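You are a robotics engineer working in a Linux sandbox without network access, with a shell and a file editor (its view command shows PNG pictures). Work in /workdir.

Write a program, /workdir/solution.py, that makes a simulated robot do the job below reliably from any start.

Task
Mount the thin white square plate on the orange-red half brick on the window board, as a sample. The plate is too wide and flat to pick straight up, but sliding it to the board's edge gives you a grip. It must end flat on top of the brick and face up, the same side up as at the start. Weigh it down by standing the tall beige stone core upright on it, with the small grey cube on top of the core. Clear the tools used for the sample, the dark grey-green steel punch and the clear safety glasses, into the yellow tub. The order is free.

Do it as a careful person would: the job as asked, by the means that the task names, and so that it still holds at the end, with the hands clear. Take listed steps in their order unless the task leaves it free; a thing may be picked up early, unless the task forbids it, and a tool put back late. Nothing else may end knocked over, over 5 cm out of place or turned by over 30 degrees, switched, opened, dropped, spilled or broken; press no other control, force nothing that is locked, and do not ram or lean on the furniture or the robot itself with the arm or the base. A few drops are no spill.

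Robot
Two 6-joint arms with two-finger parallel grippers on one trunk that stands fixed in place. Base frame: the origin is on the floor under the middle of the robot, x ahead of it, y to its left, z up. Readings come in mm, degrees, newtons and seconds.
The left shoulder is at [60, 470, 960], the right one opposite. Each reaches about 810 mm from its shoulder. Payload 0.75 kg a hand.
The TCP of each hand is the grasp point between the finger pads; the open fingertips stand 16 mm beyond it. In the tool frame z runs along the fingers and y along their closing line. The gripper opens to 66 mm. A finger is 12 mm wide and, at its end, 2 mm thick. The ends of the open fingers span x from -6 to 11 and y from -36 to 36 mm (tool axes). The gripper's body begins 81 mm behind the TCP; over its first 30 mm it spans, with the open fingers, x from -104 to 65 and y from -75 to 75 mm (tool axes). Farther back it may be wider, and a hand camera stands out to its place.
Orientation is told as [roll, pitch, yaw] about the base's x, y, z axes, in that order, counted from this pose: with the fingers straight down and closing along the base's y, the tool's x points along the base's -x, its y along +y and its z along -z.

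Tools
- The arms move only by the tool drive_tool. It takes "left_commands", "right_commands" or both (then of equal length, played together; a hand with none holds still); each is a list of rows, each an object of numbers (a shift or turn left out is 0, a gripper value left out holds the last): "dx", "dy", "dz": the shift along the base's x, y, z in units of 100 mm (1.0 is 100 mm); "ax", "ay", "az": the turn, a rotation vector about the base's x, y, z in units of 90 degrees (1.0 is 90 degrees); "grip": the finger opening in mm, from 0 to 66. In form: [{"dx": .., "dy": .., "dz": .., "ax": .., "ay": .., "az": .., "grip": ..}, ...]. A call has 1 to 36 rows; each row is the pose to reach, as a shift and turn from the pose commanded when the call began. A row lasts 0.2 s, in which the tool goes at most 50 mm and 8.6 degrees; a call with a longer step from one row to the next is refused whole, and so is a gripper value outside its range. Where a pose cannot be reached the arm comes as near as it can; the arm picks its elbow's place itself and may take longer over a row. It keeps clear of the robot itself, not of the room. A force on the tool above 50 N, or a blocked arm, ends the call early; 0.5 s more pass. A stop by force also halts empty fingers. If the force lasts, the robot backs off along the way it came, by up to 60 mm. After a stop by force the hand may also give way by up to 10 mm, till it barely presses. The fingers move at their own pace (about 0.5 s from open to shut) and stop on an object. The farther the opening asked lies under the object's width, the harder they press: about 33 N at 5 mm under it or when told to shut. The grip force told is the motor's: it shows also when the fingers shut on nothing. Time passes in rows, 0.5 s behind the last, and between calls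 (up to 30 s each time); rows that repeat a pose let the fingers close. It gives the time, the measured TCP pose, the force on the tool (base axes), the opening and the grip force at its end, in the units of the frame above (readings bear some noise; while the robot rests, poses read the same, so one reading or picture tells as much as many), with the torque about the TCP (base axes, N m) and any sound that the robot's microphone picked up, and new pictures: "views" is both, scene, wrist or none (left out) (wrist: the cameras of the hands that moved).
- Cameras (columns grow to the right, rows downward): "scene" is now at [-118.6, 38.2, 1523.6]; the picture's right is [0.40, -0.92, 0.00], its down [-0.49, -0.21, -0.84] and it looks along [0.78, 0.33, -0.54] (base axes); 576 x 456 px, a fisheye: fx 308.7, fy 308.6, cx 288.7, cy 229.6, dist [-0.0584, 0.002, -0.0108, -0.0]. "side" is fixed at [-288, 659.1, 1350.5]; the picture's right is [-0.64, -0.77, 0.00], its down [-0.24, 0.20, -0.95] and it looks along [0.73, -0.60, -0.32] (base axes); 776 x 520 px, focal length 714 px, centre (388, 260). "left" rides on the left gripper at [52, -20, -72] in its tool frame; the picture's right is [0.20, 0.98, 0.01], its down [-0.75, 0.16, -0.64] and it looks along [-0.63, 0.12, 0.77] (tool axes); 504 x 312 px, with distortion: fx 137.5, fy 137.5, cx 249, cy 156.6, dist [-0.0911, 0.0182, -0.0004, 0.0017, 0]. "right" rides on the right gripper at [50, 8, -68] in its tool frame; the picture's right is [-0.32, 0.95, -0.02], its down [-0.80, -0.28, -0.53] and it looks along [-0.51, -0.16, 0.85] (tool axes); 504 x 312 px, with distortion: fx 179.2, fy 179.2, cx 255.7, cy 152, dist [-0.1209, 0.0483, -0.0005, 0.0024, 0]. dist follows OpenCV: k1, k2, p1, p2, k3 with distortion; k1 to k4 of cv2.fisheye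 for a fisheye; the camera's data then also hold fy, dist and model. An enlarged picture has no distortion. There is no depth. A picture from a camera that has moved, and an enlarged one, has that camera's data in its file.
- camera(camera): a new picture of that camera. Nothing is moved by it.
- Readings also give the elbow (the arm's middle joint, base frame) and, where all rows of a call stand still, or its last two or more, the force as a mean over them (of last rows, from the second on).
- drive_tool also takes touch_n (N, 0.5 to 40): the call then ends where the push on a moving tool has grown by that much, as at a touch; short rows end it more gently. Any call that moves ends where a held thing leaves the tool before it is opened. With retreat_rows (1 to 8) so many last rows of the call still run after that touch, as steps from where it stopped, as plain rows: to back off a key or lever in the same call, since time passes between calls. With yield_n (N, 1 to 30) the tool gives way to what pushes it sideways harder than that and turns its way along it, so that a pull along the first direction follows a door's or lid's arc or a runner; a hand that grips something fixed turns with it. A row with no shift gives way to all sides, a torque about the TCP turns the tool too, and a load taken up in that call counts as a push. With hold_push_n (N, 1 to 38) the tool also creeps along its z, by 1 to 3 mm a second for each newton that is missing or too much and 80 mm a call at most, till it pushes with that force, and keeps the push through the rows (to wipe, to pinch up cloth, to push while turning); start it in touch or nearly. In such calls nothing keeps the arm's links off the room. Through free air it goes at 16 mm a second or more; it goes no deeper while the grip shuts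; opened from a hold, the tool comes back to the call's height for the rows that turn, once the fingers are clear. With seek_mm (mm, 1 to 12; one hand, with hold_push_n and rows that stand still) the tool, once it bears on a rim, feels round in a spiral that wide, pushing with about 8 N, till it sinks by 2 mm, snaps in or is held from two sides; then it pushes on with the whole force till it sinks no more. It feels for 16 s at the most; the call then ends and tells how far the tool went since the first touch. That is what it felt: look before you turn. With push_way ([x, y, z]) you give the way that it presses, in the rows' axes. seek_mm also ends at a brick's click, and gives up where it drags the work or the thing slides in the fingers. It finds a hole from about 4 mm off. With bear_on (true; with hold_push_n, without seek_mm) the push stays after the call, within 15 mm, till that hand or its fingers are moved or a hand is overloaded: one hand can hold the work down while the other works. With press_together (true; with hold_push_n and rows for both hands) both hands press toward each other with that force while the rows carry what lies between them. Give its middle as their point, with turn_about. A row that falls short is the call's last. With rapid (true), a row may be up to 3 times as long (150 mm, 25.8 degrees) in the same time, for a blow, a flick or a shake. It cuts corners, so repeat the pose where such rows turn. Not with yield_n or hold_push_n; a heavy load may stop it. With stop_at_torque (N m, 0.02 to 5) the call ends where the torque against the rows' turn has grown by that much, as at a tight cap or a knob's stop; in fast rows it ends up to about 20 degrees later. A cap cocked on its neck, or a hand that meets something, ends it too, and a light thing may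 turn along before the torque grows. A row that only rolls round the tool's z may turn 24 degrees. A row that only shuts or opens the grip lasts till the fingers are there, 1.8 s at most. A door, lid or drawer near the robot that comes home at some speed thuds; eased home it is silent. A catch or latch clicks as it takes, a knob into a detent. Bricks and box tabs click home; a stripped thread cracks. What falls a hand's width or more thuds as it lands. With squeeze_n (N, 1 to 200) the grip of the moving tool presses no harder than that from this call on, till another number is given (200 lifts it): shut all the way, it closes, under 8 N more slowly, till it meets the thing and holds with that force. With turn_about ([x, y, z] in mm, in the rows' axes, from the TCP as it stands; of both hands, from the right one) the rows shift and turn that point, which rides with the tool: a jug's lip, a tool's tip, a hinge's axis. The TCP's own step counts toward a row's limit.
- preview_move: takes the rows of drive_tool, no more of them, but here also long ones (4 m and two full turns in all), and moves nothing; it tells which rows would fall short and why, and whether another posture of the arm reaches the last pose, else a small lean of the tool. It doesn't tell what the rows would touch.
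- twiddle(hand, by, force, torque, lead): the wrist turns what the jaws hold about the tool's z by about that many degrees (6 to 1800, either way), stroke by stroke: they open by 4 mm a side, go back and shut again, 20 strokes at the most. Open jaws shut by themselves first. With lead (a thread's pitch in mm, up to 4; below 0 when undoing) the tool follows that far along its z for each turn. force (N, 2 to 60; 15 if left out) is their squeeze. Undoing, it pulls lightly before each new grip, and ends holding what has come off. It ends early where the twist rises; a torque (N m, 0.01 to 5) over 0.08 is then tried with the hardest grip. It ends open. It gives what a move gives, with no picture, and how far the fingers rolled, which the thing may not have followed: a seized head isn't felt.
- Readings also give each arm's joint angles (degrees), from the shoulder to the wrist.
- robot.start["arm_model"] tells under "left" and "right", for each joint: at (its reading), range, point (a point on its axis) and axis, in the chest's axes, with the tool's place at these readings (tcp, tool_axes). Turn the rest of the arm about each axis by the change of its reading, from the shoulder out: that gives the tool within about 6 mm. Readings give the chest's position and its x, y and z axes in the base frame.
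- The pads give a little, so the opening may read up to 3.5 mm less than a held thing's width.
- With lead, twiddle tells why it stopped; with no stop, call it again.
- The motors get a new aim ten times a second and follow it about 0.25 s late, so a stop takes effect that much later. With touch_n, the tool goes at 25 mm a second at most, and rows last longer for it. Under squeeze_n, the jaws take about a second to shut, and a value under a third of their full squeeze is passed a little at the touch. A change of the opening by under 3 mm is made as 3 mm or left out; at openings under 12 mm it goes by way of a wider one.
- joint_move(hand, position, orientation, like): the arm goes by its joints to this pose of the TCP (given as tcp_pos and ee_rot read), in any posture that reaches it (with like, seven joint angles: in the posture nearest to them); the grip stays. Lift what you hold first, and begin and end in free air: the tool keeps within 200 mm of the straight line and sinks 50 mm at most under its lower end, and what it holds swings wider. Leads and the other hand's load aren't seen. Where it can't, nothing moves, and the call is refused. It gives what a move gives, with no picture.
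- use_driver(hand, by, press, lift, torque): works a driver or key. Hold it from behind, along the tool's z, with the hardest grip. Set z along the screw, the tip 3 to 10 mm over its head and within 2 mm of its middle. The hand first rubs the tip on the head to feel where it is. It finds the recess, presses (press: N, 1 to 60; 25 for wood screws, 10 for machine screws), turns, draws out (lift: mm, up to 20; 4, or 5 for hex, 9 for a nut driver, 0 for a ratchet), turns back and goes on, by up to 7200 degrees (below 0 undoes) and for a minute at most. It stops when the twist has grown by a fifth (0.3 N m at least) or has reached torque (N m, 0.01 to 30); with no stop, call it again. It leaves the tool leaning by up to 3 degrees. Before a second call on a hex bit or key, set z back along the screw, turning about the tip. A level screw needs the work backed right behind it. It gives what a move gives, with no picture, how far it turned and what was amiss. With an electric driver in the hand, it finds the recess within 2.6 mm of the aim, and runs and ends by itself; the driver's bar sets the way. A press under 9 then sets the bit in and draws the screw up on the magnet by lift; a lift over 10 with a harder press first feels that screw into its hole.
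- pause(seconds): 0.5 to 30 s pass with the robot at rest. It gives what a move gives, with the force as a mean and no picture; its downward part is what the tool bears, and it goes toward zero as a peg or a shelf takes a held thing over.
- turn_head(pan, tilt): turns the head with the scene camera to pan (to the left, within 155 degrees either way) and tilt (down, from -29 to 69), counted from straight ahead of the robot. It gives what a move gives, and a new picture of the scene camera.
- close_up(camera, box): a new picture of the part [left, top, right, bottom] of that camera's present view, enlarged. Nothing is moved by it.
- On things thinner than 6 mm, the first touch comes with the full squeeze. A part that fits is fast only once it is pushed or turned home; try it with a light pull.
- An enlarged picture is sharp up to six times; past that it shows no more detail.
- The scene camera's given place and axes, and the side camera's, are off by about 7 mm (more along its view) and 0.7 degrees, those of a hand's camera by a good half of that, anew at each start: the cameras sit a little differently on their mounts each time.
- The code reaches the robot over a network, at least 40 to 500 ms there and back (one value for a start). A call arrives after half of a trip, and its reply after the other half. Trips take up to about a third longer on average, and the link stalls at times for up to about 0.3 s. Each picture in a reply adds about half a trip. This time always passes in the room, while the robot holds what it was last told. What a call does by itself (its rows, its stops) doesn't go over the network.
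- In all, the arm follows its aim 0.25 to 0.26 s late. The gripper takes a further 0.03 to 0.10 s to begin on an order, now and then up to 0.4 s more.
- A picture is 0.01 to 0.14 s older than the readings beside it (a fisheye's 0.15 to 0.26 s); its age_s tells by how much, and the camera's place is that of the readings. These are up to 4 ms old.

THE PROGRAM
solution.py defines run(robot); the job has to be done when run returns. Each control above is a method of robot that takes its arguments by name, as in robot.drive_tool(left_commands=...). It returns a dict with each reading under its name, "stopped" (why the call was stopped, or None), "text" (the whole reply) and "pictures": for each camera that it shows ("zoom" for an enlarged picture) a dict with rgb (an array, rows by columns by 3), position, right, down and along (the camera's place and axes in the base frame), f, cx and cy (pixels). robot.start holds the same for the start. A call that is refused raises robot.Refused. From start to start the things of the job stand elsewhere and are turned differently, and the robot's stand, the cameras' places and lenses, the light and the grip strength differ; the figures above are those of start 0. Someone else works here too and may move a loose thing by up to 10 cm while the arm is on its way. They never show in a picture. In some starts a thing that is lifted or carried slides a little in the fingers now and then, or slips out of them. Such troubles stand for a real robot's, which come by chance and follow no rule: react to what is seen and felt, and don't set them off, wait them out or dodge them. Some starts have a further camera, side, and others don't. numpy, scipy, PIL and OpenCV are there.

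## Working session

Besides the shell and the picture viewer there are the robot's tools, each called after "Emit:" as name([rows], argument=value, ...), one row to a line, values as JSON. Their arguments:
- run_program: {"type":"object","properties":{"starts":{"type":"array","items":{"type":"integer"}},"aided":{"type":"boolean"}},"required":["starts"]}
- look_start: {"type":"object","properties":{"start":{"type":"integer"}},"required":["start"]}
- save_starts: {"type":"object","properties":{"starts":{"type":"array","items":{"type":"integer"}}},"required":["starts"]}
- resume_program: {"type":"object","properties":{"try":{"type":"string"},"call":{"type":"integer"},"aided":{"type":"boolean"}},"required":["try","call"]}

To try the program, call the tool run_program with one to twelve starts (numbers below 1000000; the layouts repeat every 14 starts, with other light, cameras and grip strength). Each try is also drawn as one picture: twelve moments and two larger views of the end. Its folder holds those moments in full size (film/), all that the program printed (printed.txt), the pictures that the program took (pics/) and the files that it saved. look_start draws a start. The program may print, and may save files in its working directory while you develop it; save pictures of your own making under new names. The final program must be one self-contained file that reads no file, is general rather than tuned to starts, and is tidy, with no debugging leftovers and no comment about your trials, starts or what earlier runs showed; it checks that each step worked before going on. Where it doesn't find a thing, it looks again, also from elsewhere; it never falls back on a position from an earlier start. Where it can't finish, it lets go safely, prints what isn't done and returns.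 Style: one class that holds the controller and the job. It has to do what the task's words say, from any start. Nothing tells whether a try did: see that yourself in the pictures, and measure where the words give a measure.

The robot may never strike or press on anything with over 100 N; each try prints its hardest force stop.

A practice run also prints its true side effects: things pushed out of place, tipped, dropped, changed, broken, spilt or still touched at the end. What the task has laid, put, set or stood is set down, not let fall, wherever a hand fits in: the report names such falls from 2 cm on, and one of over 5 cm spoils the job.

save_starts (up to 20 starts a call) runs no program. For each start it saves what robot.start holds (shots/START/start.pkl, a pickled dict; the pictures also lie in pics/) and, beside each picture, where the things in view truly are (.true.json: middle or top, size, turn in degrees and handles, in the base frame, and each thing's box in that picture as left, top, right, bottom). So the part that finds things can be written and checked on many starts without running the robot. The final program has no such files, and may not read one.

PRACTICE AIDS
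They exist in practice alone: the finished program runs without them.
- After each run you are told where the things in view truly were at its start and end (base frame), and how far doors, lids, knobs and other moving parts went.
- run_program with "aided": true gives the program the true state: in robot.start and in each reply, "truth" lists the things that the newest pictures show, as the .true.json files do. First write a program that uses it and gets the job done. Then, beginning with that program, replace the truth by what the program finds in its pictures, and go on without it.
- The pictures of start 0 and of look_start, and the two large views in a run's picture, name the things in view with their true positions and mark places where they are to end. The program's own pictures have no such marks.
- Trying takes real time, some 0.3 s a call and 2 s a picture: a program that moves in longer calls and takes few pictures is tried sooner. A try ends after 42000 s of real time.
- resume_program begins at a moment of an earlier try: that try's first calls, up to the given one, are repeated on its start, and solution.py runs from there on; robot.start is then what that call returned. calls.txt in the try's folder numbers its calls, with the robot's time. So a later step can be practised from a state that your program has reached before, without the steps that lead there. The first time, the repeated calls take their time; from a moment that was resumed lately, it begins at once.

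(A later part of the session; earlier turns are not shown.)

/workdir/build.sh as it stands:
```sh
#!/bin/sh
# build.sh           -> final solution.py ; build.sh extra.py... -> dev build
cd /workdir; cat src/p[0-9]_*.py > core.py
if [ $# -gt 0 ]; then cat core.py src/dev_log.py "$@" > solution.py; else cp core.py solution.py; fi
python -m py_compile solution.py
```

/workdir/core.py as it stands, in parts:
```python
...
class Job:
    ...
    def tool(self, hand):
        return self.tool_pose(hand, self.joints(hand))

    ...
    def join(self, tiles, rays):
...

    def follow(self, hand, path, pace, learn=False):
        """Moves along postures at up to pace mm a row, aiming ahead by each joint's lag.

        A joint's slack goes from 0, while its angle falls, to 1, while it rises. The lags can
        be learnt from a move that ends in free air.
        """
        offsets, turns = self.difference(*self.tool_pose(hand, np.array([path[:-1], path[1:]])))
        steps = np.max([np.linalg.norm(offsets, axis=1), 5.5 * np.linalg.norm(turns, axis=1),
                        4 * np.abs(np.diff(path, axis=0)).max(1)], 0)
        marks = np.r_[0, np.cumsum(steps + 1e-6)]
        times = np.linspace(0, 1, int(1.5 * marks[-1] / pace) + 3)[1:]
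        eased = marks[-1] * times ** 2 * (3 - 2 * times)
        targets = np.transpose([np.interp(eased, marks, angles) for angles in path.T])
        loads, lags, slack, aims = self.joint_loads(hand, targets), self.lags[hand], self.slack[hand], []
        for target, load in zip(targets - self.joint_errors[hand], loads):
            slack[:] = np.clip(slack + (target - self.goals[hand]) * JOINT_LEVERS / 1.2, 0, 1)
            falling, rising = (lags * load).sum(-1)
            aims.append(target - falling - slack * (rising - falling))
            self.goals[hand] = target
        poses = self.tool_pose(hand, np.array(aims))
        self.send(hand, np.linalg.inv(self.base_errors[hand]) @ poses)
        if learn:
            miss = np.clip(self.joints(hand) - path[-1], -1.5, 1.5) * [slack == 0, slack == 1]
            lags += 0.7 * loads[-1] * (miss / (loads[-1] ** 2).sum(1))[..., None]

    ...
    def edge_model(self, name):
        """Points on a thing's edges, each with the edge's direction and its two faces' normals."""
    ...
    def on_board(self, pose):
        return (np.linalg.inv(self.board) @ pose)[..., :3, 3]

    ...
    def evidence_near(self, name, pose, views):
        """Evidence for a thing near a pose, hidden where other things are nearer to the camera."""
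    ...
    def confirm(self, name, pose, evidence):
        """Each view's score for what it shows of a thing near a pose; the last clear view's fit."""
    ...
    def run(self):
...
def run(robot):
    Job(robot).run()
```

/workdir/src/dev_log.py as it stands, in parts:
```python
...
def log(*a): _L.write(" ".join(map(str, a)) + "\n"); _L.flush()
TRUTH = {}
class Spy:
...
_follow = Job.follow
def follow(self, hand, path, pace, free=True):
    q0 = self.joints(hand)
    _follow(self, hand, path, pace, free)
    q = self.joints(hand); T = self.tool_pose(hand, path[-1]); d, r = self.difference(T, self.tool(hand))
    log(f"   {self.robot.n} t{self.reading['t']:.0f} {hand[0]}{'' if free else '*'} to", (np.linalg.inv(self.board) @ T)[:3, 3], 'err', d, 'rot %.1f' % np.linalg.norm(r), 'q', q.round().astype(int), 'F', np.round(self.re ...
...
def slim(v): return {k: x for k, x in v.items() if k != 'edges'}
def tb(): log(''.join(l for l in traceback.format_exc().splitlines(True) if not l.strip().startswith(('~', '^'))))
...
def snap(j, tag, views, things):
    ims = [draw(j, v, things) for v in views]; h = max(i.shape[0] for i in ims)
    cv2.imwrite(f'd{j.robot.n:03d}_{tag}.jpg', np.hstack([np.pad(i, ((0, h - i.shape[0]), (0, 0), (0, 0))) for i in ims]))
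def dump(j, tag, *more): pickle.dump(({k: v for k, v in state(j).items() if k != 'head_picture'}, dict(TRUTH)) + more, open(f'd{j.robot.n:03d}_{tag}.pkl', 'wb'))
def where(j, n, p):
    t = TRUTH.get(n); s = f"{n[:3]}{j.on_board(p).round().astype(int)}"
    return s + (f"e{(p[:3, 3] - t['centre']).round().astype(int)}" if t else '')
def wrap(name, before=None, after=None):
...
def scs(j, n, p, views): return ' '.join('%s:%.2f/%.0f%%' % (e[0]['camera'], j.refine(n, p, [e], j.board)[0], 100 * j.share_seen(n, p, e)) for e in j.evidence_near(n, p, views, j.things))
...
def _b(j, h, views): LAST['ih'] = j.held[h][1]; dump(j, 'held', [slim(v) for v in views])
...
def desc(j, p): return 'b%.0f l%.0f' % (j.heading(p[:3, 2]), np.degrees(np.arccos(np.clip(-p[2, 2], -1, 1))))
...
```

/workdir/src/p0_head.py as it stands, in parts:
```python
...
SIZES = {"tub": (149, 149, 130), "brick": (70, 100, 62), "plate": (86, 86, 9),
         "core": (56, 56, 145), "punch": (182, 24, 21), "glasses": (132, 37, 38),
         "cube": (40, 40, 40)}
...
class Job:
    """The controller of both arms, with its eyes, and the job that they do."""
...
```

```bash
cd /workdir && cat src/dev_log.py sim.py par.sh off.py; cat e9.py; ls runs
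```

```text
# ======== dev only
import pickle, time, traceback
np.set_printoptions(precision=1, suppress=True, linewidth=170)
_L = open("log.txt", "w")
def log(*a): _L.write(" ".join(map(str, a)) + "\n"); _L.flush()
TRUTH = {}
class Spy:
    def __init__(s, robot): s.r = robot; s.start = robot.start; s.Refused = robot.Refused; s.n = 0; s.note(robot.start)
    def note(s, r):
        for t in r.get('truth') or []: TRUTH[t['name'].split()[-1]] = t
    def __getattr__(s, k):
        f = getattr(s.r, k)
        def g(**kw):
            r = f(**kw); s.n += 1; s.note(r)
            if r.get('stopped'): log('  #', s.n, k, 'STOPPED', r['stopped'])
            extra = [l for l in r['text'].split('\n') if l and not l.startswith(('left_', 'right_', 't:', 'chest', 'head pan')) and 'joints allow' not in l]
            if k in ('drive_tool',) and extra: log('  #', s.n, ' | '.join(extra)[:300])
            return r
        return g
_follow = Job.follow
def follow(self, hand, path, pace, free=True):
    q0 = self.joints(hand)
    _follow(self, hand, path, pace, free)
    q = self.joints(hand); T = self.tool_pose(hand, path[-1]); d, r = self.difference(T, self.tool(hand))
    log(f"   {self.robot.n} t{self.reading['t']:.0f} {hand[0]}{'' if free else '*'} to", (np.linalg.inv(self.board) @ T)[:3, 3], 'err', d, 'rot %.1f' % np.linalg.norm(r), 'q', q.round().astype(int), 'F', np.round(self.reading[hand + '_contact_force']).astype(int), 'w', self.opening(hand))
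Job.follow = follow
STATE = ('mounts', 'mount_errors', 'joint_errors', 'base_errors', 'hands', 'cleared', 'aims', 'lags', 'rising', 'board', 'board_colours', 'things', 'held')
def state(j):
    d = {k: getattr(j, k) for k in STATE}; d['head_picture'] = j.head_picture; d['reading'] = {k: v for k, v in j.reading.items() if k != 'pictures'}; return d
def slim(v): return {k: x for k, x in v.items() if k != 'edges'}
def tb(): log(''.join(l for l in traceback.format_exc().splitlines(True) if not l.strip().startswith(('~', '^'))))
NPIC = [0]
def draw(j, v, things, col=(0, 255, 0), out=None):
    if out is None: out = v['rgb'][:, :, ::-1].copy(); out[~v['seen']] = out[~v['seen']] * 0.7
    for n, p in things.items():
        for u in j.project(v, j.outline(n, p, v)[0]): cv2.circle(out, (int(u[0] * 8), int(u[1] * 8)), 5, col, -1, cv2.LINE_AA, 3)
    return out
def snap(j, tag, views, things):
    ims = [draw(j, v, things) for v in views]; h = max(i.shape[0] for i in ims)
    cv2.imwrite(f'd{j.robot.n:03d}_{tag}.jpg', np.hstack([np.pad(i, ((0, h - i.shape[0]), (0, 0), (0, 0))) for i in ims]))
def dump(j, tag, *more): pickle.dump(({k: v for k, v in state(j).items() if k != 'head_picture'}, dict(TRUTH)) + more, open(f'd{j.robot.n:03d}_{tag}.pkl', 'wb'))
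def where(j, n, p):
    t = TRUTH.get(n); s = f"{n[:3]}{j.on_board(p).round().astype(int)}"
    return s + (f"e{(p[:3, 3] - t['centre']).round().astype(int)}" if t else '')
def wrap(name, before=None, after=None):
    f = getattr(Job, name)
    def g(self, *a, **k):
        if before: before(self, *a, **k)
        try: r = f(self, *a, **k)
        except Job.Setback as e:
            if not hasattr(e, 'seen'): e.seen = 1; log('!! SETBACK in', name, e)
            raise
        if after: after(self, r, *a, **k)
        return r
    setattr(Job, name, g)
LAST = {}
wrap('scene_view', after=lambda j, r, *a: LAST.update(scene=r))
wrap('find', after=lambda j, r, n, *a: LAST.update({n: r[0]}))
wrap('survey', after=lambda j, r: (log(f"SURVEY {j.robot.n} cpu{time.process_time():.0f}", *[where(j, n, p) + '%.2f' % LAST[n] for n, p in j.things.items()]), snap(j, 'survey', [LAST['scene']], j.things), dump(j, 'survey', [slim(LAST['scene'])])))
def scs(j, n, p, views): return ' '.join('%s:%.2f/%.0f%%' % (e[0]['camera'], j.refine(n, p, [e], j.board)[0], 100 * j.share_seen(n, p, e)) for e in j.evidence_near(n, p, views, j.things))
wrap('relocate', before=lambda j, n, views: (dump(j, 're_' + n, [slim(v) for v in views]), snap(j, 're_' + n, views, {n: j.things[n]}), log(' relocate', where(j, n, j.things[n]), scs(j, n, j.things[n], views))), after=lambda j, r, n, views: log('    ->', where(j, n, j.things[n])))
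def _b(j, h, views): LAST['ih'] = j.held[h][1]; dump(j, 'held', [slim(v) for v in views])
def _a(j, r, h, views):
    n, ih = j.held[h]; p = j.tool(h) @ ih; log(' refit', where(j, n, p), 'moved', *j.difference(LAST['ih'], ih), scs(j, n, p, views), 'tilt', TRUTH.get(n, {}).get('tilt')); snap(j, 'held', views, {n: p})
wrap('refit_load', _b, _a)
def desc(j, p): return 'b%.0f l%.0f' % (j.heading(p[:3, 2]), np.degrees(np.arccos(np.clip(-p[2, 2], -1, 1))))
wrap('pick', before=lambda j, n, h, g: log('PICK', n, h, desc(j, g)))
wrap('put', before=lambda j, h, *a: log('PUT', j.held[h][0]))
wrap('drag_plate', before=lambda j, way, *a: log('DRAG', np.ravel(way)))
wrap('set_fingers', after=lambda j, r, h, o, **k: log(f"   {j.robot.n} fingers {o} -> {j.opening(h)} force {j.reading[h + '_grip_force']}"))
wrap('calibrate', after=lambda j, r: (log('CAL', j.robot.n, j.board[:3, 3], j.hands, j.joint_errors), pickle.dump(state(j), open('state.pkl', 'wb'))))
def resumed(robot, path):
    st = pickle.load(open(path, 'rb'))
    if isinstance(st, tuple): st = {**pickle.load(open(path.rsplit('/', 1)[0] + '/state.pkl', 'rb')), **st[0]}
    j = Job.__new__(Job); j.__dict__.update(st); j.robot = Spy(robot); j.edge_models = {n: j.edge_model(n) for n in SIZES}
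    j.reading = j.robot.pause(seconds=0.5)
    return j
"""Offline kinematic test of planner + job logic: python sim.py first last [jitter]"""
from off import *
import builtins,core,traceback
WID={'plate':8,'core':55,'punch':23,'glasses':36,'cube':39}
class R:
    class Refused(Exception): pass
def desc(j,p): return 'b%.0f/l%.0f'%(j.heading(p[:3,2]),np.degrees(np.arccos(np.clip(-p[2,2],-1,1))))
class Fake(Job):
    def read_joints(s,h): return s.goals[h]
    def opening(s,h): return s.w[h]
    def follow(s,h,path,pace,learn=False): s.goals[h]=path[-1]-s.joint_errors[h]
    def set_fingers(s,h,o,**k): s.w[h]=o or WID[s.cur]
    def reset_aim(s,h): pass
    def board_view(s): return None
    def hand_view(s,h): return None
    def refit_load(s,h,v): n,ih=s.held[h]; s.held[h]=n,s.shift(s.rng.normal()*1.5,0,s.rng.normal()*1.5)@s.turn(Y,s.rng.normal())@ih
    def look_again(s,n,v):
        if n in s.things: s.things[n]=s.shift(*s.rng.normal(size=2)*1.5)@s.things[n]
    def survey(s):
        for h in SIDES: s.rest(h)
    def feel(s,h,pose,*a):
        s.glide(h,pose); n=s.held[h][0] if h in s.held else 'plate'; q=s.joints(h)
        s.out+=(' z%.0f'%s.on_board(pose@s.held[h][1])[2] if n in TOOLS else '')+' >%s cl%.0f e%.0f'%(desc(s,pose),s.clearance(h,q[None],GRIPS[n][0] if h in s.held else None,('board',n,'brick',SUPPORTS.get(n)))[0],q[2]); return np.eye(4)
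    def pick(s,n,h,g):
        s.cur=n; q=s.joints_for(h,g); s.out+=' | %s %s %s cl%.0f e%.0f'%(n[:3],h[0],desc(s,g),s.clearance(h,q[None],GRIPS[n][0],('board',n))[0],q[2]); Job.pick(s,n,h,g)
    def put(s,h,t):
        if t=='board': s.out+=' RELAY'
        Job.put(s,h,t)
    def drag_plate(s,way,bias):
        s.out+=' | drag'; Job.drag_plate(s,way,bias); s.things['plate']=s.shift(*(way[-1]+s.rng.normal(size=2)*2+(2,0)))@s.things['plate']; s.out+=' %s'%np.round(way[-1]).astype(int)
def layouts():
    try: return pickle.load(open('layouts.pkl','rb'))
    except Exception:
        L=[]
        for c in CALS[1:7]+CALS[8:]:
            j,v,views,T=load(c); L.append((c[14:-8],j.board,j.mounts,{n:np.linalg.inv(j.board)@j.shift(0,0,j.board[2,3]+SIZES[n][2]/2-T[n][2,3])@T[n] for n in T}))
        pickle.dump(L,open('layouts.pkl','wb')); return L
def make(k,jit):
    L=layouts(); tag,board,mounts,T=L[k%len(L)]; rng=np.random.default_rng(k)
    j=job(dict(mounts=mounts,joint_errors={h:np.zeros(6) for h in SIDES},held={},nudges=0,tub_places={},rng=rng,w={h:66 for h in SIDES},out='',robot=R)); j.__class__=Fake
    j.board=board if not jit else j.shift(rng.normal()*6,rng.normal()*10,rng.uniform(857,874)-865)@j.shift(z=865-L[(k//len(L)+k)%len(L)][1][2,3])@L[(k//len(L)+k)%len(L)][1]
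    j.things={n:j.board@T[n] for n in T}
    def move(n,d,a):
        for _ in range(50):
            r=rng.uniform(*d); p=j.shift(*(j.turn(Z,rng.uniform(0,360))[:2,0]*r))@j.things[n]@j.turn(Z,rng.uniform(-a,a))
            if j.gap(p[None],j.thing_points(n),j.obstacles(('board',n)))[0]>12 and j.on_board(p)[0]>(60 if n=='tub' else 30) and j.on_board(p)[1]>170: j.things[n]=p; return
    if jit:
        for n in T: move(n,(0,12),45 if n in('plate','cube') else 10)
    if jit>1: n=list(T)[rng.integers(7)]; move(n,(30,100),20); j.out+=' moved '+n
    j.goals={h:j.joints_for(h,j.rest_pose(h)) for h in SIDES}
    return tag,j
if __name__=='__main__':
  for k in range(int(sys.argv[1]),int(sys.argv[2])):
    tag,j=make(k,int(sys.argv[3])); t0=time.time()
    def pr(x): j.out+=' !!'+x[9:]
    core.print=pr; core.MOST_TRIES=4
    try: j.work()
    except Exception: traceback.print_exc()
    print(k,'L'+tag,'OK' if all(j.is_done(n) for n in ORDER) else 'FAIL','%.0fs'%(time.time()-t0),j.out[:700],flush=True)
#!/bin/bash
# par.sh first last jitter : sim.py on both CPUs
export OMP_NUM_THREADS=1 OPENBLAS_NUM_THREADS=1; m=$(( ($1+$2)/2 ))
timeout 560 python sim.py $1 $m $3 > v/s1.txt 2>&1 & timeout 560 python sim.py $m $2 $3 > v/s2.txt 2>&1; wait; cat v/s1.txt v/s2.txt
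import pickle,time,glob,sys
from core import *
from mont import mont
np.set_printoptions(precision=1,suppress=True,linewidth=170)
_M={}
def job(st):
    j=Job.__new__(Job); j.base_errors={h:np.eye(4) for h in SIDES}; j.hands=list(SIDES); j.cleared={}; j.__dict__.update(st)
    if not _M: _M.update({n:j.edge_model(n) for n in SIZES})
    j.edge_models=_M; return j
def load(d):
    st,scene,views,T,lag=pickle.load(open(d,'rb')); j=job(st); j.board_colours={}
    for camera in ('scene','left','right'):
        plans = [j.board_plan(view) for view in views + [scene] if view["camera"] == camera]
        j.board_colours[camera] = np.median(np.vstack([j.log_image(plan, 1)[seen] for plan, seen in plans]), 0)
    return j,scene,views,{n:j.shift(*T[n]['centre'])@j.turn(Z,T[n]['yaw']) for n in SIZES}
CALS=sorted(glob.glob('runs/*/cal.pkl'))
def draw(j,v,things,col=(0,255,0),out=None):
    if out is None: out=v['rgb'][:,:,::-1].copy(); out[~v['seen']]//=2
    for n,p in things.items():
        for u in j.project(v,j.outline(n,p,v)[0]): cv2.circle(out,(int(u[0]*8),int(u[1]*8)),5,col,-1,cv2.LINE_AA,3)
    return out
def loadd(f):
    d=pickle.load(open(f,'rb')); j=job(d[0]); T={n:j.shift(*d[1][n]['centre'])@j.turn(Z,d[1][n]['yaw']) for n in SIZES if n in d[1]}
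    return (j,T)+tuple(d[2:])
def run(robot):
    try:
        j = resumed(robot, '/workdir/runs/012_start19/d087_re_plate.pkl')
        h = 'right'; j.aims[h] = j.read_pose(h)
        j.glide(h, j.shift(z=60) @ j.tool(h), 16, free=False); j.reset_aim(h); j.rest(h)
        h = 'left'; np.set_printoptions(precision=2)
        j.travel(h, j.tool_pose(h, np.array([55, 38, 35, -1, 68, 4], float)))
        c = j.joints_for(h, j.base_errors[h] @ j.aims[h])
        for mode in ('jm', 1, 2, 5):
            R = []; t0 = j.reading['t']
            for _ in range(12):
                c[1] += 0.15
                aim = np.linalg.inv(j.base_errors[h]) @ j.tool_pose(h, c)
                if mode == 'jm': j.aims[h] = aim; j.reset_aim(h)
                else: j.send(h, [aim] * mode)
                ja = np.delete(j.reading[h + '_joint angles'], 2)
                R.append(np.r_[j.read_joints(h) - c, ja - c, (j.read_pose(h) - aim)[:3, 3]])
            log(mode, (j.reading['t'] - t0) / 12); log(np.array(R).T[[1, 7, 2, 8, 4, 10, 12, 13, 14]])
        log(j.reading['text'])
    except Exception: tb()
002_start0
003_start0
003_start3
003_start9
004_start0
005_start1
005_start2
005_start3
005_start5
005_start7
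005_start8
007_start0
007_start3
008_start14
008_start15
008_start16
008_start18
008_start19
008_start20
008_start21
008_start5
009_start20
009_start21
009_start25
010_start20
010_start22
010_start26
011_start14
011_start16
012_start14
012_start16
012_start19
013_start19
014_start19
015_start19
016_start19
```

```bash
cd /workdir && python - <<'E'
s=open('src/dev_log.py').read()
s=s.replace("""        for t in r.get('truth') or []: TRUTH[t['name'].split()[-1]] = t
""","""        for t in r.get('truth') or []:
            n = t['name'].split()[-1]; old = TRUTH.get(n); TRUTH[n] = t
            if old and 'centre' in t and np.linalg.norm(np.subtract(t['centre'], old['centre'])) > 2 and n not in [h[0] for h in JOB[0].held.values()]:
                log('  ~ truth', s.n, n, 'moved', np.subtract(t['centre'], old['centre']).round(), 'tilt', t.get('tilt'))
""")
s=s.replace("TRUTH = {}\n","TRUTH = {}; JOB = [None]\n")
s=s.replace("def follow(self, hand, path, pace, free=True):","def follow(self, hand, path, pace, learn=False):")
s=s.replace("_follow(self, hand, path, pace, free)","_follow(self, hand, path, pace, learn)")
s=s.replace("{'' if free else '*'}","{'' if learn else '*'}")
s=s.replace("'lags', 'rising', ","'lags', 'goals', 'slack', 'last_grip', 'nudges', 'tub_places', ")
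i=s.index("def scs("); k=s.index("def _b(")
s=s[:i]+'''def scs(j, n, p, views): return ' '.join('%s:%.2f' % (v['camera'][0], x) for v, x in zip(views, j.confirm(n, p, j.evidence_near(n, p, views))[0]))
def _lb(j, n, views):
    dump(j, 're_' + n, [slim(v) for v in views])
    if n in j.things: log(' look', where(j, n, j.things[n]), scs(j, n, j.things[n], views))
def _la(j, r, n, views):
    snap(j, 're_' + n, views, j.things)
    if n in j.things: log('    ->', where(j, n, j.things[n]))
wrap('look_again', _lb, _la)
'''+s[k:]
s=s.replace("log('PUT', j.held[h][0])","log('PUT', j.held[h][0], *a)")
s=s.replace("j.edge_models = {n: j.edge_model(n) for n in SIZES}\n","j.edge_models = {n: j.edge_model(n) for n in SIZES}; JOB[0] = j\n")
s+='''wrap('feel', before=lambda j, h, p, *a: log(' FEEL', desc(j, p), j.on_board(p)), after=lambda j, r, h, p, *a: log('  felt at', (j.tool(h) - p)[:3, 3]))
wrap('advance', before=lambda j, n: log('ADVANCE', n, 'cpu%.0f' % time.process_time()))
'''
open('src/dev_log.py','w').write(s)
open('full.py','w').write('''def run(robot):
    try:
        JOB[0] = j = Job(Spy(robot)); j.run()
    except Exception: tb(); raise
    log('END', j.robot.n, j.reading['t'], time.process_time())
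''')
E
./build.sh full.py && echo ok
```

```text
ok
```

Emit:
run_program(starts=[14,16], aided=true)

```text
start 14: the program ran to its end; ended at 1105 s after 348 calls; force stops 0; side effects: face plate tipped; half brick on the floor; face plate on the floor; half brick was pushed out of place; half brick was dropped, not set down; face plate was dropped, not set down; picture: runs/017_start14/film.png
truly, at the start (base frame, mm): safety glasses middle [344.0, 154.0, 880.0], turned 96.0 degrees; rinsing tub middle [445.0, 423.0, 926.0], turned 28.0 degrees; masonry punch middle [404.0, 220.0, 871.0], turned -83.0 degrees; blank face plate middle [518.0, 65.0, 865.0], turned -113.0 degrees; half brick middle [387.0, -49.0, 892.0], turned 11.0 degrees; stone core middle [559.0, -54.0, 933.0], turned 47.0 degrees; cement mortar cube middle [481.0, 289.0, 881.0], turned 73.0 degrees; yellow card middle [314.0, 513.0, 862.0], its own corners [[286.0, 537.0, 861.0], [293.0, 483.0, 861.0], [342.0, 489.0, 861.0], [336.0, 543.0, 861.0]], 100% lying open
truly, at the end (base frame, mm): safety glasses middle [432.0, 394.0, 931.0], turned 179.0 degrees; rinsing tub middle [445.0, 423.0, 926.0], turned 28.0 degrees; masonry punch middle [458.0, 430.0, 935.0], turned -38.0 degrees; blank face plate middle [258.0, -95.0, 30.0], turned 19.0 degrees; half brick middle [198.0, -412.0, 27.0], turned -103.0 degrees; stone core middle [559.0, -54.0, 933.0], turned 47.0 degrees; cement mortar cube middle [481.0, 289.0, 881.0], turned 73.0 degrees; yellow card middle [314.0, 513.0, 862.0], its own corners [[286.0, 537.0, 861.0], [293.0, 483.0, 861.0], [342.0, 489.0, 861.0], [336.0, 543.0, 861.0]], 100% lying open; laser level power button middle [317.0, 666.0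, 903.0], slid to -0.0 (shut 0.0, open 3.0); laser level middle [384.0, 657.0, 981.0], turned -97.0 degrees; offcut of red cord middle [323.0, 763.0, 866.0]
truly, parts that move: laser level head turns from 0 (shut) to 360 (open) degrees: 0 at the start, 0 to 0 on the way, 0 at the end; laser level power button slides from 0 (shut) to 3 (open) mm: -0 at the start, -0 to -0 on the way, -0 at the end; front window right casement turns from 0 (shut) to 75 (open) degrees: 0 at the start, 0 to 0 on the way, 0 at the end; front window left casement turns from 0 (shut) to 75 (open) degrees: 0 at the start, 0 to 0 on the way, 0 at the end
Setback: the plate has been moved
Setback: the plate has no clear way to the edge
Setback: the plate isn't to be found
Setback: the plate has no clear way to the edge
Setback: the plate has no clear way to the edge
Setback: the plate has no clear way to the edge
Not in place: plate, core, cube.

start 16: the program ran to its end; ended at 1036 s after 485 calls; force stops 0; side effects: none; picture: runs/017_start16/film.png
truly, at the start (base frame, mm): safety glasses middle [384.0, 218.0, 876.0], turned -112.0 degrees; rinsing tub middle [515.0, 309.0, 922.0], turned -99.0 degrees; masonry punch middle [428.0, 149.0, 867.0], turned -112.0 degrees; blank face plate middle [489.0, -25.0, 862.0], turned -85.0 degrees; half brick middle [368.0, -117.0, 888.0], turned 167.0 degrees; stone core middle [475.0, -135.0, 929.0], turned -166.0 degrees; cement mortar cube middle [554.0, 79.0, 877.0], turned 101.0 degrees; scrap of red barrier tape middle [446.0, -229.0, 863.0], its own corners [[366.0, -217.0, 857.0], [375.0, -268.0, 861.0], [525.0, -242.0, 859.0], [518.0, -193.0, 857.0]], 81% lying open; yellow card middle [408.0, 461.0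, 858.0], its own corners [[385.0, 490.0, 857.0], [381.0, 436.0, 857.0], [431.0, 432.0, 857.0], [435.0, 486.0, 857.0]], 100% lying open
truly, at the end (base frame, mm): safety glasses middle [432.0, 81.0, 876.0], turned -174.0 degrees; rinsing tub middle [528.0, 357.0, 922.0], turned -99.0 degrees; masonry punch middle [531.0, 353.0, 930.0], turned -48.0 degrees; blank face plate middle [371.0, -112.0, 924.0], turned -79.0 degrees; half brick middle [370.0, -120.0, 888.0], turned 167.0 degrees; stone core middle [371.0, -114.0, 1001.0], turned -151.0 degrees; cement mortar cube middle [367.0, -111.0, 1093.0], turned 29.0 degrees; yellow card middle [408.0, 461.0, 858.0], its own corners [[385.0, 490.0, 857.0], [381.0, 436.0, 857.0], [431.0, 432.0, 857.0], [435.0, 486.0, 857.0]], 100% lying open; laser level middle [505.0, 588.0, 978.0], turned -109.0 degrees
truly, parts that move: laser level head turns from 0 (shut) to 360 (open) degrees: 0 at the start, 0 to 0 on the way, 0 at the end; laser level power button slides from 0 (shut) to 3 (open) mm: -0 at the start, -0 to -0 on the way, -0 at the end; front window right casement turns from 0 (shut) to 75 (open) degrees: 0 at the start, 0 to 0 on the way, 0 at the end; front window left casement turns from 0 (shut) to 75 (open) degrees: 0 at the start, 0 to 0 on the way, 0 at the end
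Setback: the glasses has been moved
Setback: the glasses has been moved
Not in place: glasses.
```

View /workdir/runs/017_start16/film.png

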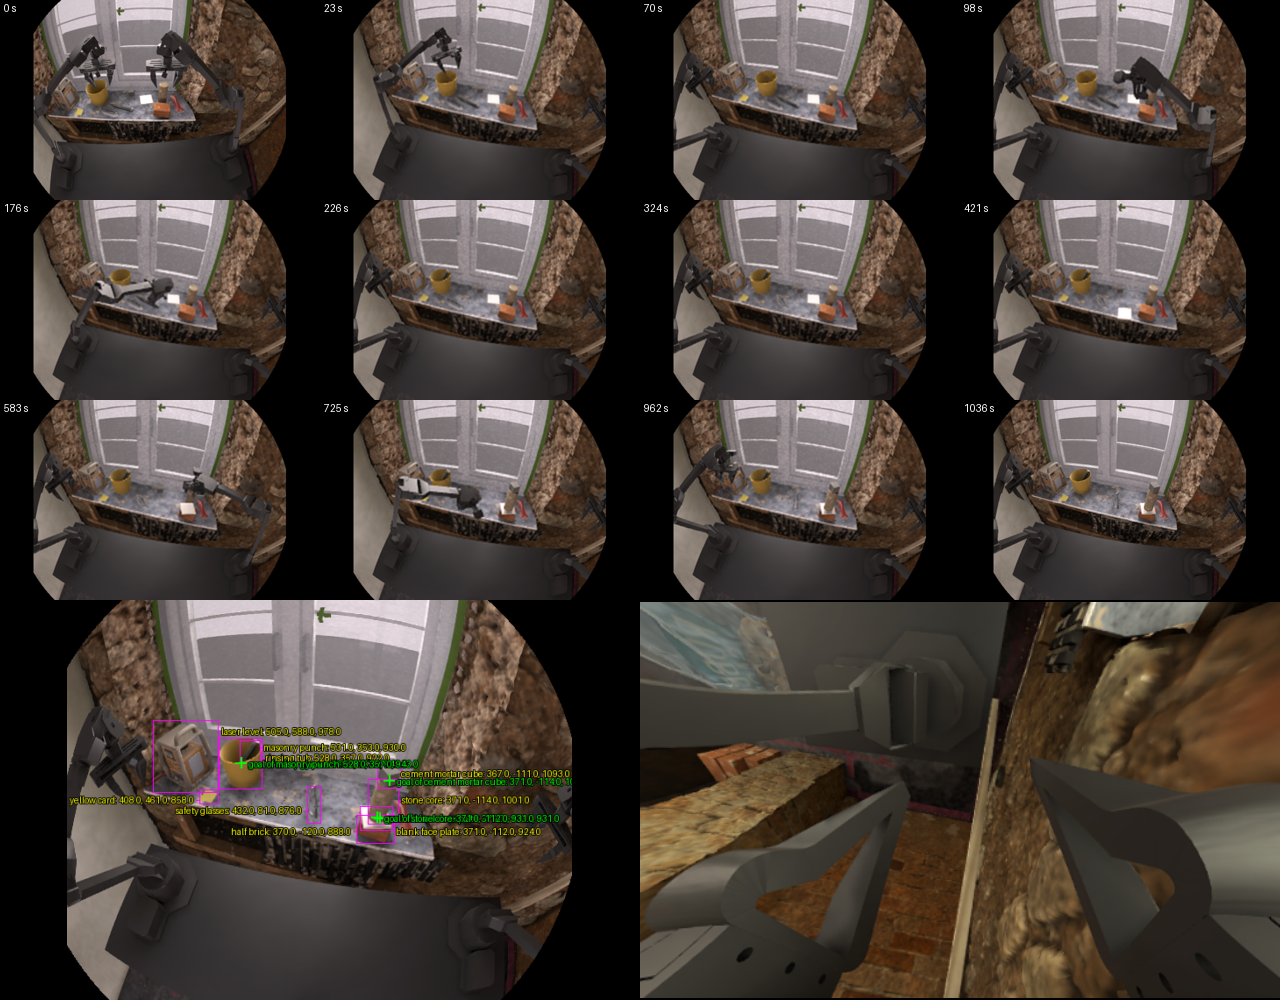

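```bash
cd /workdir; sed -n '/^CAL/,$p' runs/017_start16/log.txt | grep -v '^   [0-9]* t' | cut -c1-260
```

```text
CAL 54 [ 302.6 -330.   857.7] ['left', 'right'] {'left': array([ 1. , -0. , -0.3, -2.8, -1.7,  1.3]), 'right': array([ 0.2, -0.3, -0.3, -1.8, -0.7,  2. ])}
SURVEY 57 cpu37 tub[163 653  65]e[ 6 -3  1]0.67 bri[ 53 217  31]e[ 6 -1  1]0.64 pla[166 318   4]e[ 6 -2  0]0.54 cor[158 208  72]e[ 3 -1  1]0.53 pun[ 86 489  10]e[2 1 1]0.40 gla[ 39 552  19]e[ 5 -2  1]0.61 cub[221 428  20]e[ 5 -2  1]0.50
ADVANCE punch cpu37
PICK punch left b68 l30
   58 fingers 40 -> 40.0 force 0.0
  ~ truth 59 tub moved [13. 48.  0.] tilt 0
 look pun[ 86 489  10]e[2 1 1] s:0.41 l:0.31
    -> pun[ 89 489  10]e[5 1 1]
   71 fingers 0 -> 23.3 force 32.9
PUT punch tub
 refit pun[177 695 219]e[ 5 -1  1] moved [-0.5  0.  -1.9] [ 0.   0.8 -0. ] s:0.31 l:0.27 tilt 54
 look tub[172 702  65]e[ 6 -3  1] l:0.40 s:0.67
    -> tub[172 702  65]e[ 6 -3  1]
 FEEL b-44 l23 [180.2 694.1  97.9]
  felt at [ 0.6 -2.7 -2.6]
   91 fingers 40 -> 40.3 force 0.0
SURVEY 98 cpu56 tub[172 702  65]e[ 6 -2  1]0.64 bri[ 53 217  31]e[ 6 -1  1]0.64 pla[166 318   4]e[ 6 -2  0]0.54 cor[158 208  72]e[ 3 -1  1]0.53 gla[ 39 552  19]e[ 5 -2  1]0.63 cub[219 427  20]e[ 4 -2  1]0.48
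ADVANCE glasses cpu56
PICK glasses left b68 l30
   99 fingers 51 -> 51.4 force 0.0
 look gla[ 39 552  19]e[ 5 -2  1] s:0.69 l:0.55
    -> gla[ 40 550  19]e[ 6 -3  1]
   113 fingers 0 -> 36.3 force 13.0
PUT glasses board
 refit gla[ 70 514  46]e[ 5 -2  0] moved [0.8 0.  1. ] [ 0.  -0.5 -0. ] s:0.03 l:0.49 tilt 1
 FEEL b45 l31 [ 45.8 481.4  20.2]
  felt at [ 0.2  0.  -0.7]
   127 fingers 51 -> 51.1 force 0.0
SURVEY 134 cpu76 tub[172 702  65]e[ 6 -2  1]0.64 bri[ 53 217  31]e[ 6 -1  1]0.64 pla[166 318   4]e[ 6 -2  0]0.54 cor[158 208  72]e[ 3 -1  1]0.53 gla[ 70 513  19]e[6 0 1]0.58 cub[219 428  20]e[ 4 -2  1]0.49
ADVANCE glasses cpu76
PICK glasses left b44 l30
   135 fingers 51 -> 51.4 force 0.1
 look gla[ 70 513  19]e[6 0 1] s:0.09 l:0.50
    -> gla[-22 483  19]e[-88 -22   1]
!! SETBACK in pick the glasses has been moved
SURVEY 145 cpu91 tub[172 702  65]e[ 6 -2  1]0.64 bri[ 53 217  31]e[ 6 -1  1]0.64 pla[166 318   4]e[ 6 -2  0]0.54 cor[158 208  72]e[ 3 -1  1]0.53 gla[ 70 513  19]e[6 0 1]0.58 cub[219 428  20]e[ 4 -2  1]0.49
ADVANCE glasses cpu91
PICK glasses left b44 l30
   146 fingers 51 -> 51.4 force 0.1
 look gla[ 70 513  19]e[6 0 1] s:0.09 l:0.50
    -> gla[-22 472  19]e[-89 -33   1]
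!! SETBACK in pick the glasses has been moved
SURVEY 156 cpu107 tub[172 702  65]e[ 6 -2  1]0.64 bri[ 53 217  31]e[ 6 -1  1]0.64 pla[166 318   4]e[ 6 -2  0]0.54 cor[158 208  72]e[ 3 -1  1]0.53 gla[ 71 514  19]e[7 1 1]0.59 cub[219 428  20]e[ 4 -2  1]0.49
ADVANCE plate cpu107
DRAG [ -51.    46.3 -142.7   54.2]
   157 fingers 28 -> 28.1 force 0.0
 look pla[166 318   4]e[ 6 -2  0] s:0.57 l:0.62
    -> pla[166 319   4]e[ 6 -1  0]
 FEEL b-44 l36 [168.1 324.2  26.1]
  felt at [-0.  -1.5  1.1]
  ~ truth 171 plate moved [-134.   46.    0.] tilt 0
SURVEY 177 cpu125 tub[172 702  65]e[ 6 -2  1]0.64 bri[ 52 217  31]e[ 5 -1  1]0.64 pla[ 28 352   4]e[ 5 -1  0]0.55 cor[158 208  72]e[ 3 -1  1]0.53 gla[ 71 514  19]e[7 1 1]0.59 cub[219 428  20]e[ 4 -2  1]0.49
ADVANCE plate cpu125
DRAG [-0.   7.8 -8.   8.5]
   178 fingers 28 -> 28.1 force 0.0
 look pla[ 28 352   4]e[ 5 -1  0] s:0.57 l:0.71
    -> pla[ 28 353   4]e[ 5 -1  0]
 FEEL b-60 l12 [ 35.6 353.7  26.1]
  felt at [0.7 0.2 0.4]
  ~ truth 195 plate moved [-7.  9.  0.] tilt 0
SURVEY 201 cpu144 tub[172 702  65]e[ 6 -2  1]0.64 bri[ 52 217  31]e[ 5 -1  1]0.64 pla[ 22 361   4]e[ 6 -1  0]0.59 cor[158 208  72]e[ 3 -1  1]0.53 gla[ 71 514  19]e[7 1 1]0.58 cub[219 428  20]e[ 4 -2  1]0.48
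ADVANCE plate cpu144
PICK plate left b-40 l70
   202 fingers 66 -> 65.9 force 0.0
 look pla[ 22 361   4]e[ 6 -1  0] s:0.60 l:0.69
    -> pla[ 20 360   4]e[ 5 -2  0]
  ~ truth 215 plate moved [ 6. -6.  9.] tilt 9
   215 fingers 0 -> 10.4 force 33.4
PUT plate brick
 refit pla[ 44 223 105]e[ 5 -1  0] moved [-0.5  0.   1. ] [0.  0.3 0. ] s:0.60 l:0.67 tilt 2
 look bri[ 52 217  31]e[ 5 -1  1] l:0.45 s:0.39
    -> bri[ 53 217  31]e[ 7 -1  1]
 FEEL b-36 l87 [  1.9 248.8  71.8]
  felt at [ 7.   1.7 -3. ]
  ~ truth 234 brick moved [ 2. -3.  0.] tilt 0
   234 fingers 66 -> 63.3 force 0.1
SURVEY 242 cpu166 tub[172 702  65]e[ 6 -2  1]0.64 bri[ 55 214  31]e[ 6 -1  1]0.28 pla[ 55 222  66]e[ 6 -1  0]0.52 cor[159 208  72]e[ 4 -1  1]0.50 gla[ 71 514  19]e[7 1 1]0.59 cub[219 428  20]e[ 4 -2  1]0.49
ADVANCE core cpu166
PICK core right b0 l30
   243 fingers 66 -> 65.9 force 0.1
 look cor[159 208  72]e[ 4 -1  1] s:0.49 r:0.61
    -> cor[161 207  72]e[ 6 -2  1]
   263 fingers 0 -> 54.8 force 33.3
PUT core plate
  ~ truth 266 casement moved [ -37. -449.    0.] tilt None
 refit cor[ 54 218 171]e[ 6 -1  2] moved [-1.3  0.  -1.1] [ 0. -0. -0.] s:0.59 r:0.73 tilt 0
 look pla[ 55 222  66]e[ 6 -1  0] r:0.39 s:0.54
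    -> pla[ 54 222  66]e[ 5 -2  0]
 FEEL b15 l30 [ 53.2 217.9 186.1]
  felt at [1.9 1.9 1.3]
   280 fingers 66 -> 65.9 force 0.2
SURVEY 287 cpu187 tub[172 702  65]e[ 6 -2  1]0.64 bri[ 55 214  31]e[ 6 -1  1]0.29 pla[ 55 222  66]e[ 5 -2  0]0.27 cor[ 52 220 144]e[ 3 -1  0]0.52 gla[ 71 514  19]e[7 1 1]0.58 cub[219 428  20]e[ 4 -2  1]0.49
ADVANCE cube cpu187
PICK cube left b12 l50
   288 fingers 62 -> 62.2 force 0.0
 look cub[219 428  20]e[ 4 -2  1] s:0.00 l:0.45
    -> cub[225 430  20]e[10  0  1]
   300 fingers 0 -> 39.2 force 23.1
PUT cube core
 refit cub[ 50 222 268]e[ 6 -2  2] moved [ 1.1 -0.  -1.9] [ 0.  -1.3  0. ] s:0.09 l:0.58 tilt 1
 look cor[ 52 220 144]e[ 3 -1  0] l:0.47 s:0.59
    -> cor[ 52 220 144]e[ 3 -1  0]
 FEEL b-60 l49 [ 54.7 217.  243.6]
  felt at [-0.3  1.5  0.7]
   316 fingers 62 -> 62.5 force 0.2
SURVEY 322 cpu204 tub[172 702  65]e[ 6 -2  1]0.64 bri[ 55 214  31]e[ 6 -1  1]0.29 pla[ 56 222  66]e[ 6 -2  0]0.27 cor[ 52 220 144]e[ 3 -1  0]0.44 gla[ 71 514  19]e[6 1 1]0.59 cub[ 49 223 236]e[ 4 -1  1]0.38
ADVANCE glasses cpu204
PICK glasses left b44 l30
   323 fingers 51 -> 51.4 force 0.1
 look gla[ 71 514  19]e[6 1 1] s:0.07 l:0.53
    -> gla[ 72 511  19]e[ 7 -2  1]
   335 fingers 0 -> 36.3 force 12.7
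PUT glasses board
 refit gla[100 421  47]e[ 8 -1  3] moved [ 1.6  0.  -1.9] [ 0.  -1.8  0. ] s:0.00 l:0.45 tilt 1
 FEEL b5 l32 [ 64.1 413.8  17. ]
  felt at [ 0.2 -0.3  2.9]
   347 fingers 51 -> 51.1 force 0.1
SURVEY 354 cpu224 tub[172 702  65]e[ 6 -2  1]0.64 bri[ 54 214  31]e[ 5 -1  1]0.29 pla[ 55 221  66]e[ 6 -2  0]0.27 cor[ 53 220 144]e[ 3 -1  0]0.44 gla[ 97 420  19]e[ 3 -1  1]0.51 cub[ 49 223 236]e[ 4 -1  1]0.38
ADVANCE glasses cpu224
PICK glasses left b5 l30
   355 fingers 51 -> 51.1 force 0.0
 look gla[ 97 420  19]e[ 3 -1  1] s:0.00 l:0.49
    -> gla[101 418  19]e[ 7 -3  1]
  ~ truth 366 glasses moved [ 0. -3.  0.] tilt 0
   366 fingers 0 -> 36.6 force 12.8
PUT glasses board
 refit gla[101 420  51]e[ 9 -2  5] moved [ 3.3  0.  -2.1] [-0.  -2.7 -0. ] s:0.00 l:0.45 tilt 0
 FEEL b5 l33 [ 63.5 413.5  17.6]
  felt at [ 1.9 -1.8  4.4]
   379 fingers 51 -> 51.4 force 0.0
SURVEY 386 cpu244 tub[172 702  65]e[ 6 -2  1]0.64 bri[ 54 214  31]e[ 5 -1  1]0.29 pla[ 55 222  66]e[ 6 -1  0]0.27 cor[ 53 220 144]e[ 3 -1  0]0.44 gla[ 97 418  19]e[ 3 -2  1]0.54 cub[ 49 223 236]e[ 4 -1  1]0.38
ADVANCE glasses cpu244
PICK glasses left b6 l30
   387 fingers 51 -> 51.4 force 0.0
 look gla[ 97 418  19]e[ 3 -2  1] s:0.00 l:0.50
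    -> gla[102 417  19]e[ 8 -3  1]
   400 fingers 0 -> 36.3 force 12.9
PUT glasses board
 refit gla[ 98 418  53]e[ 5 -2  1] moved [-1.3  0.  -1.4] [ 0.  -1.5  0. ] s:0.00 l:0.46 tilt 0
 FEEL b5 l32 [ 65.8 414.   19.4]
  felt at [ 0.9 -0.5  0.9]
   413 fingers 51 -> 51.4 force 0.1
SURVEY 420 cpu265 tub[172 702  65]e[ 6 -2  1]0.64 bri[ 54 214  31]e[ 5 -1  1]0.29 pla[ 55 221  66]e[ 6 -2  0]0.27 cor[ 52 220 144]e[ 3 -1  0]0.44 gla[103 420  19]e[ 7 -1  1]0.53 cub[ 49 223 236]e[ 4 -1  1]0.38
ADVANCE glasses cpu265
PICK glasses left b6 l30
   421 fingers 51 -> 51.4 force 0.0
 look gla[103 420  19]e[ 7 -1  1] s:0.00 l:0.49
    -> gla[102 419  19]e[ 6 -2  1]
   432 fingers 0 -> 36.3 force 16.4
PUT glasses board
 refit gla[100 419  51]e[ 7 -1  2] moved [ 1.8  0.  -0.9] [ 0.  -1.4  0. ] s:0.00 l:0.43 tilt 0
 FEEL b5 l31 [ 63.2 413.5  18.5]
  felt at [ 1.1 -0.2  1.9]
   445 fingers 51 -> 51.1 force 0.0
SURVEY 452 cpu285 tub[172 702  65]e[ 6 -2  1]0.64 bri[ 54 214  31]e[ 5 -1  1]0.29 pla[ 55 222  66]e[ 6 -1  0]0.27 cor[ 53 220 144]e[ 3 -1  0]0.44 gla[ 96 419  19]e[ 3 -1  1]0.51 cub[ 49 223 236]e[ 4 -1  1]0.38
ADVANCE glasses cpu285
PICK glasses left b4 l30
   453 fingers 51 -> 51.1 force 0.0
 look gla[ 96 419  19]e[ 3 -1  1] s:0.00 l:0.52
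    -> gla[103 418  19]e[ 9 -3  1]
   465 fingers 0 -> 36.3 force 12.5
PUT glasses board
 refit gla[ 98 420  52]e[ 6 -2  1] moved [-1.8 -0.  -2.2] [-0.  -1.8 -0. ] s:0.00 l:0.45 tilt 1
 FEEL b4 l32 [ 66.4 414.2  19.8]
  felt at [ 0.3 -0.8  1.5]
   478 fingers 51 -> 51.4 force 0.1
SURVEY 485 cpu302 tub[172 702  65]e[ 6 -2  1]0.64 bri[ 54 214  31]e[ 5 -1  1]0.29 pla[ 55 221  66]e[ 6 -2  0]0.27 cor[ 53 220 144]e[ 3 -1  0]0.44 gla[ 98 419  19]e[ 4 -1  1]0.52 cub[ 49 223 236]e[ 4 -1  1]0.38
END 485 1035.4 302.118845654
```

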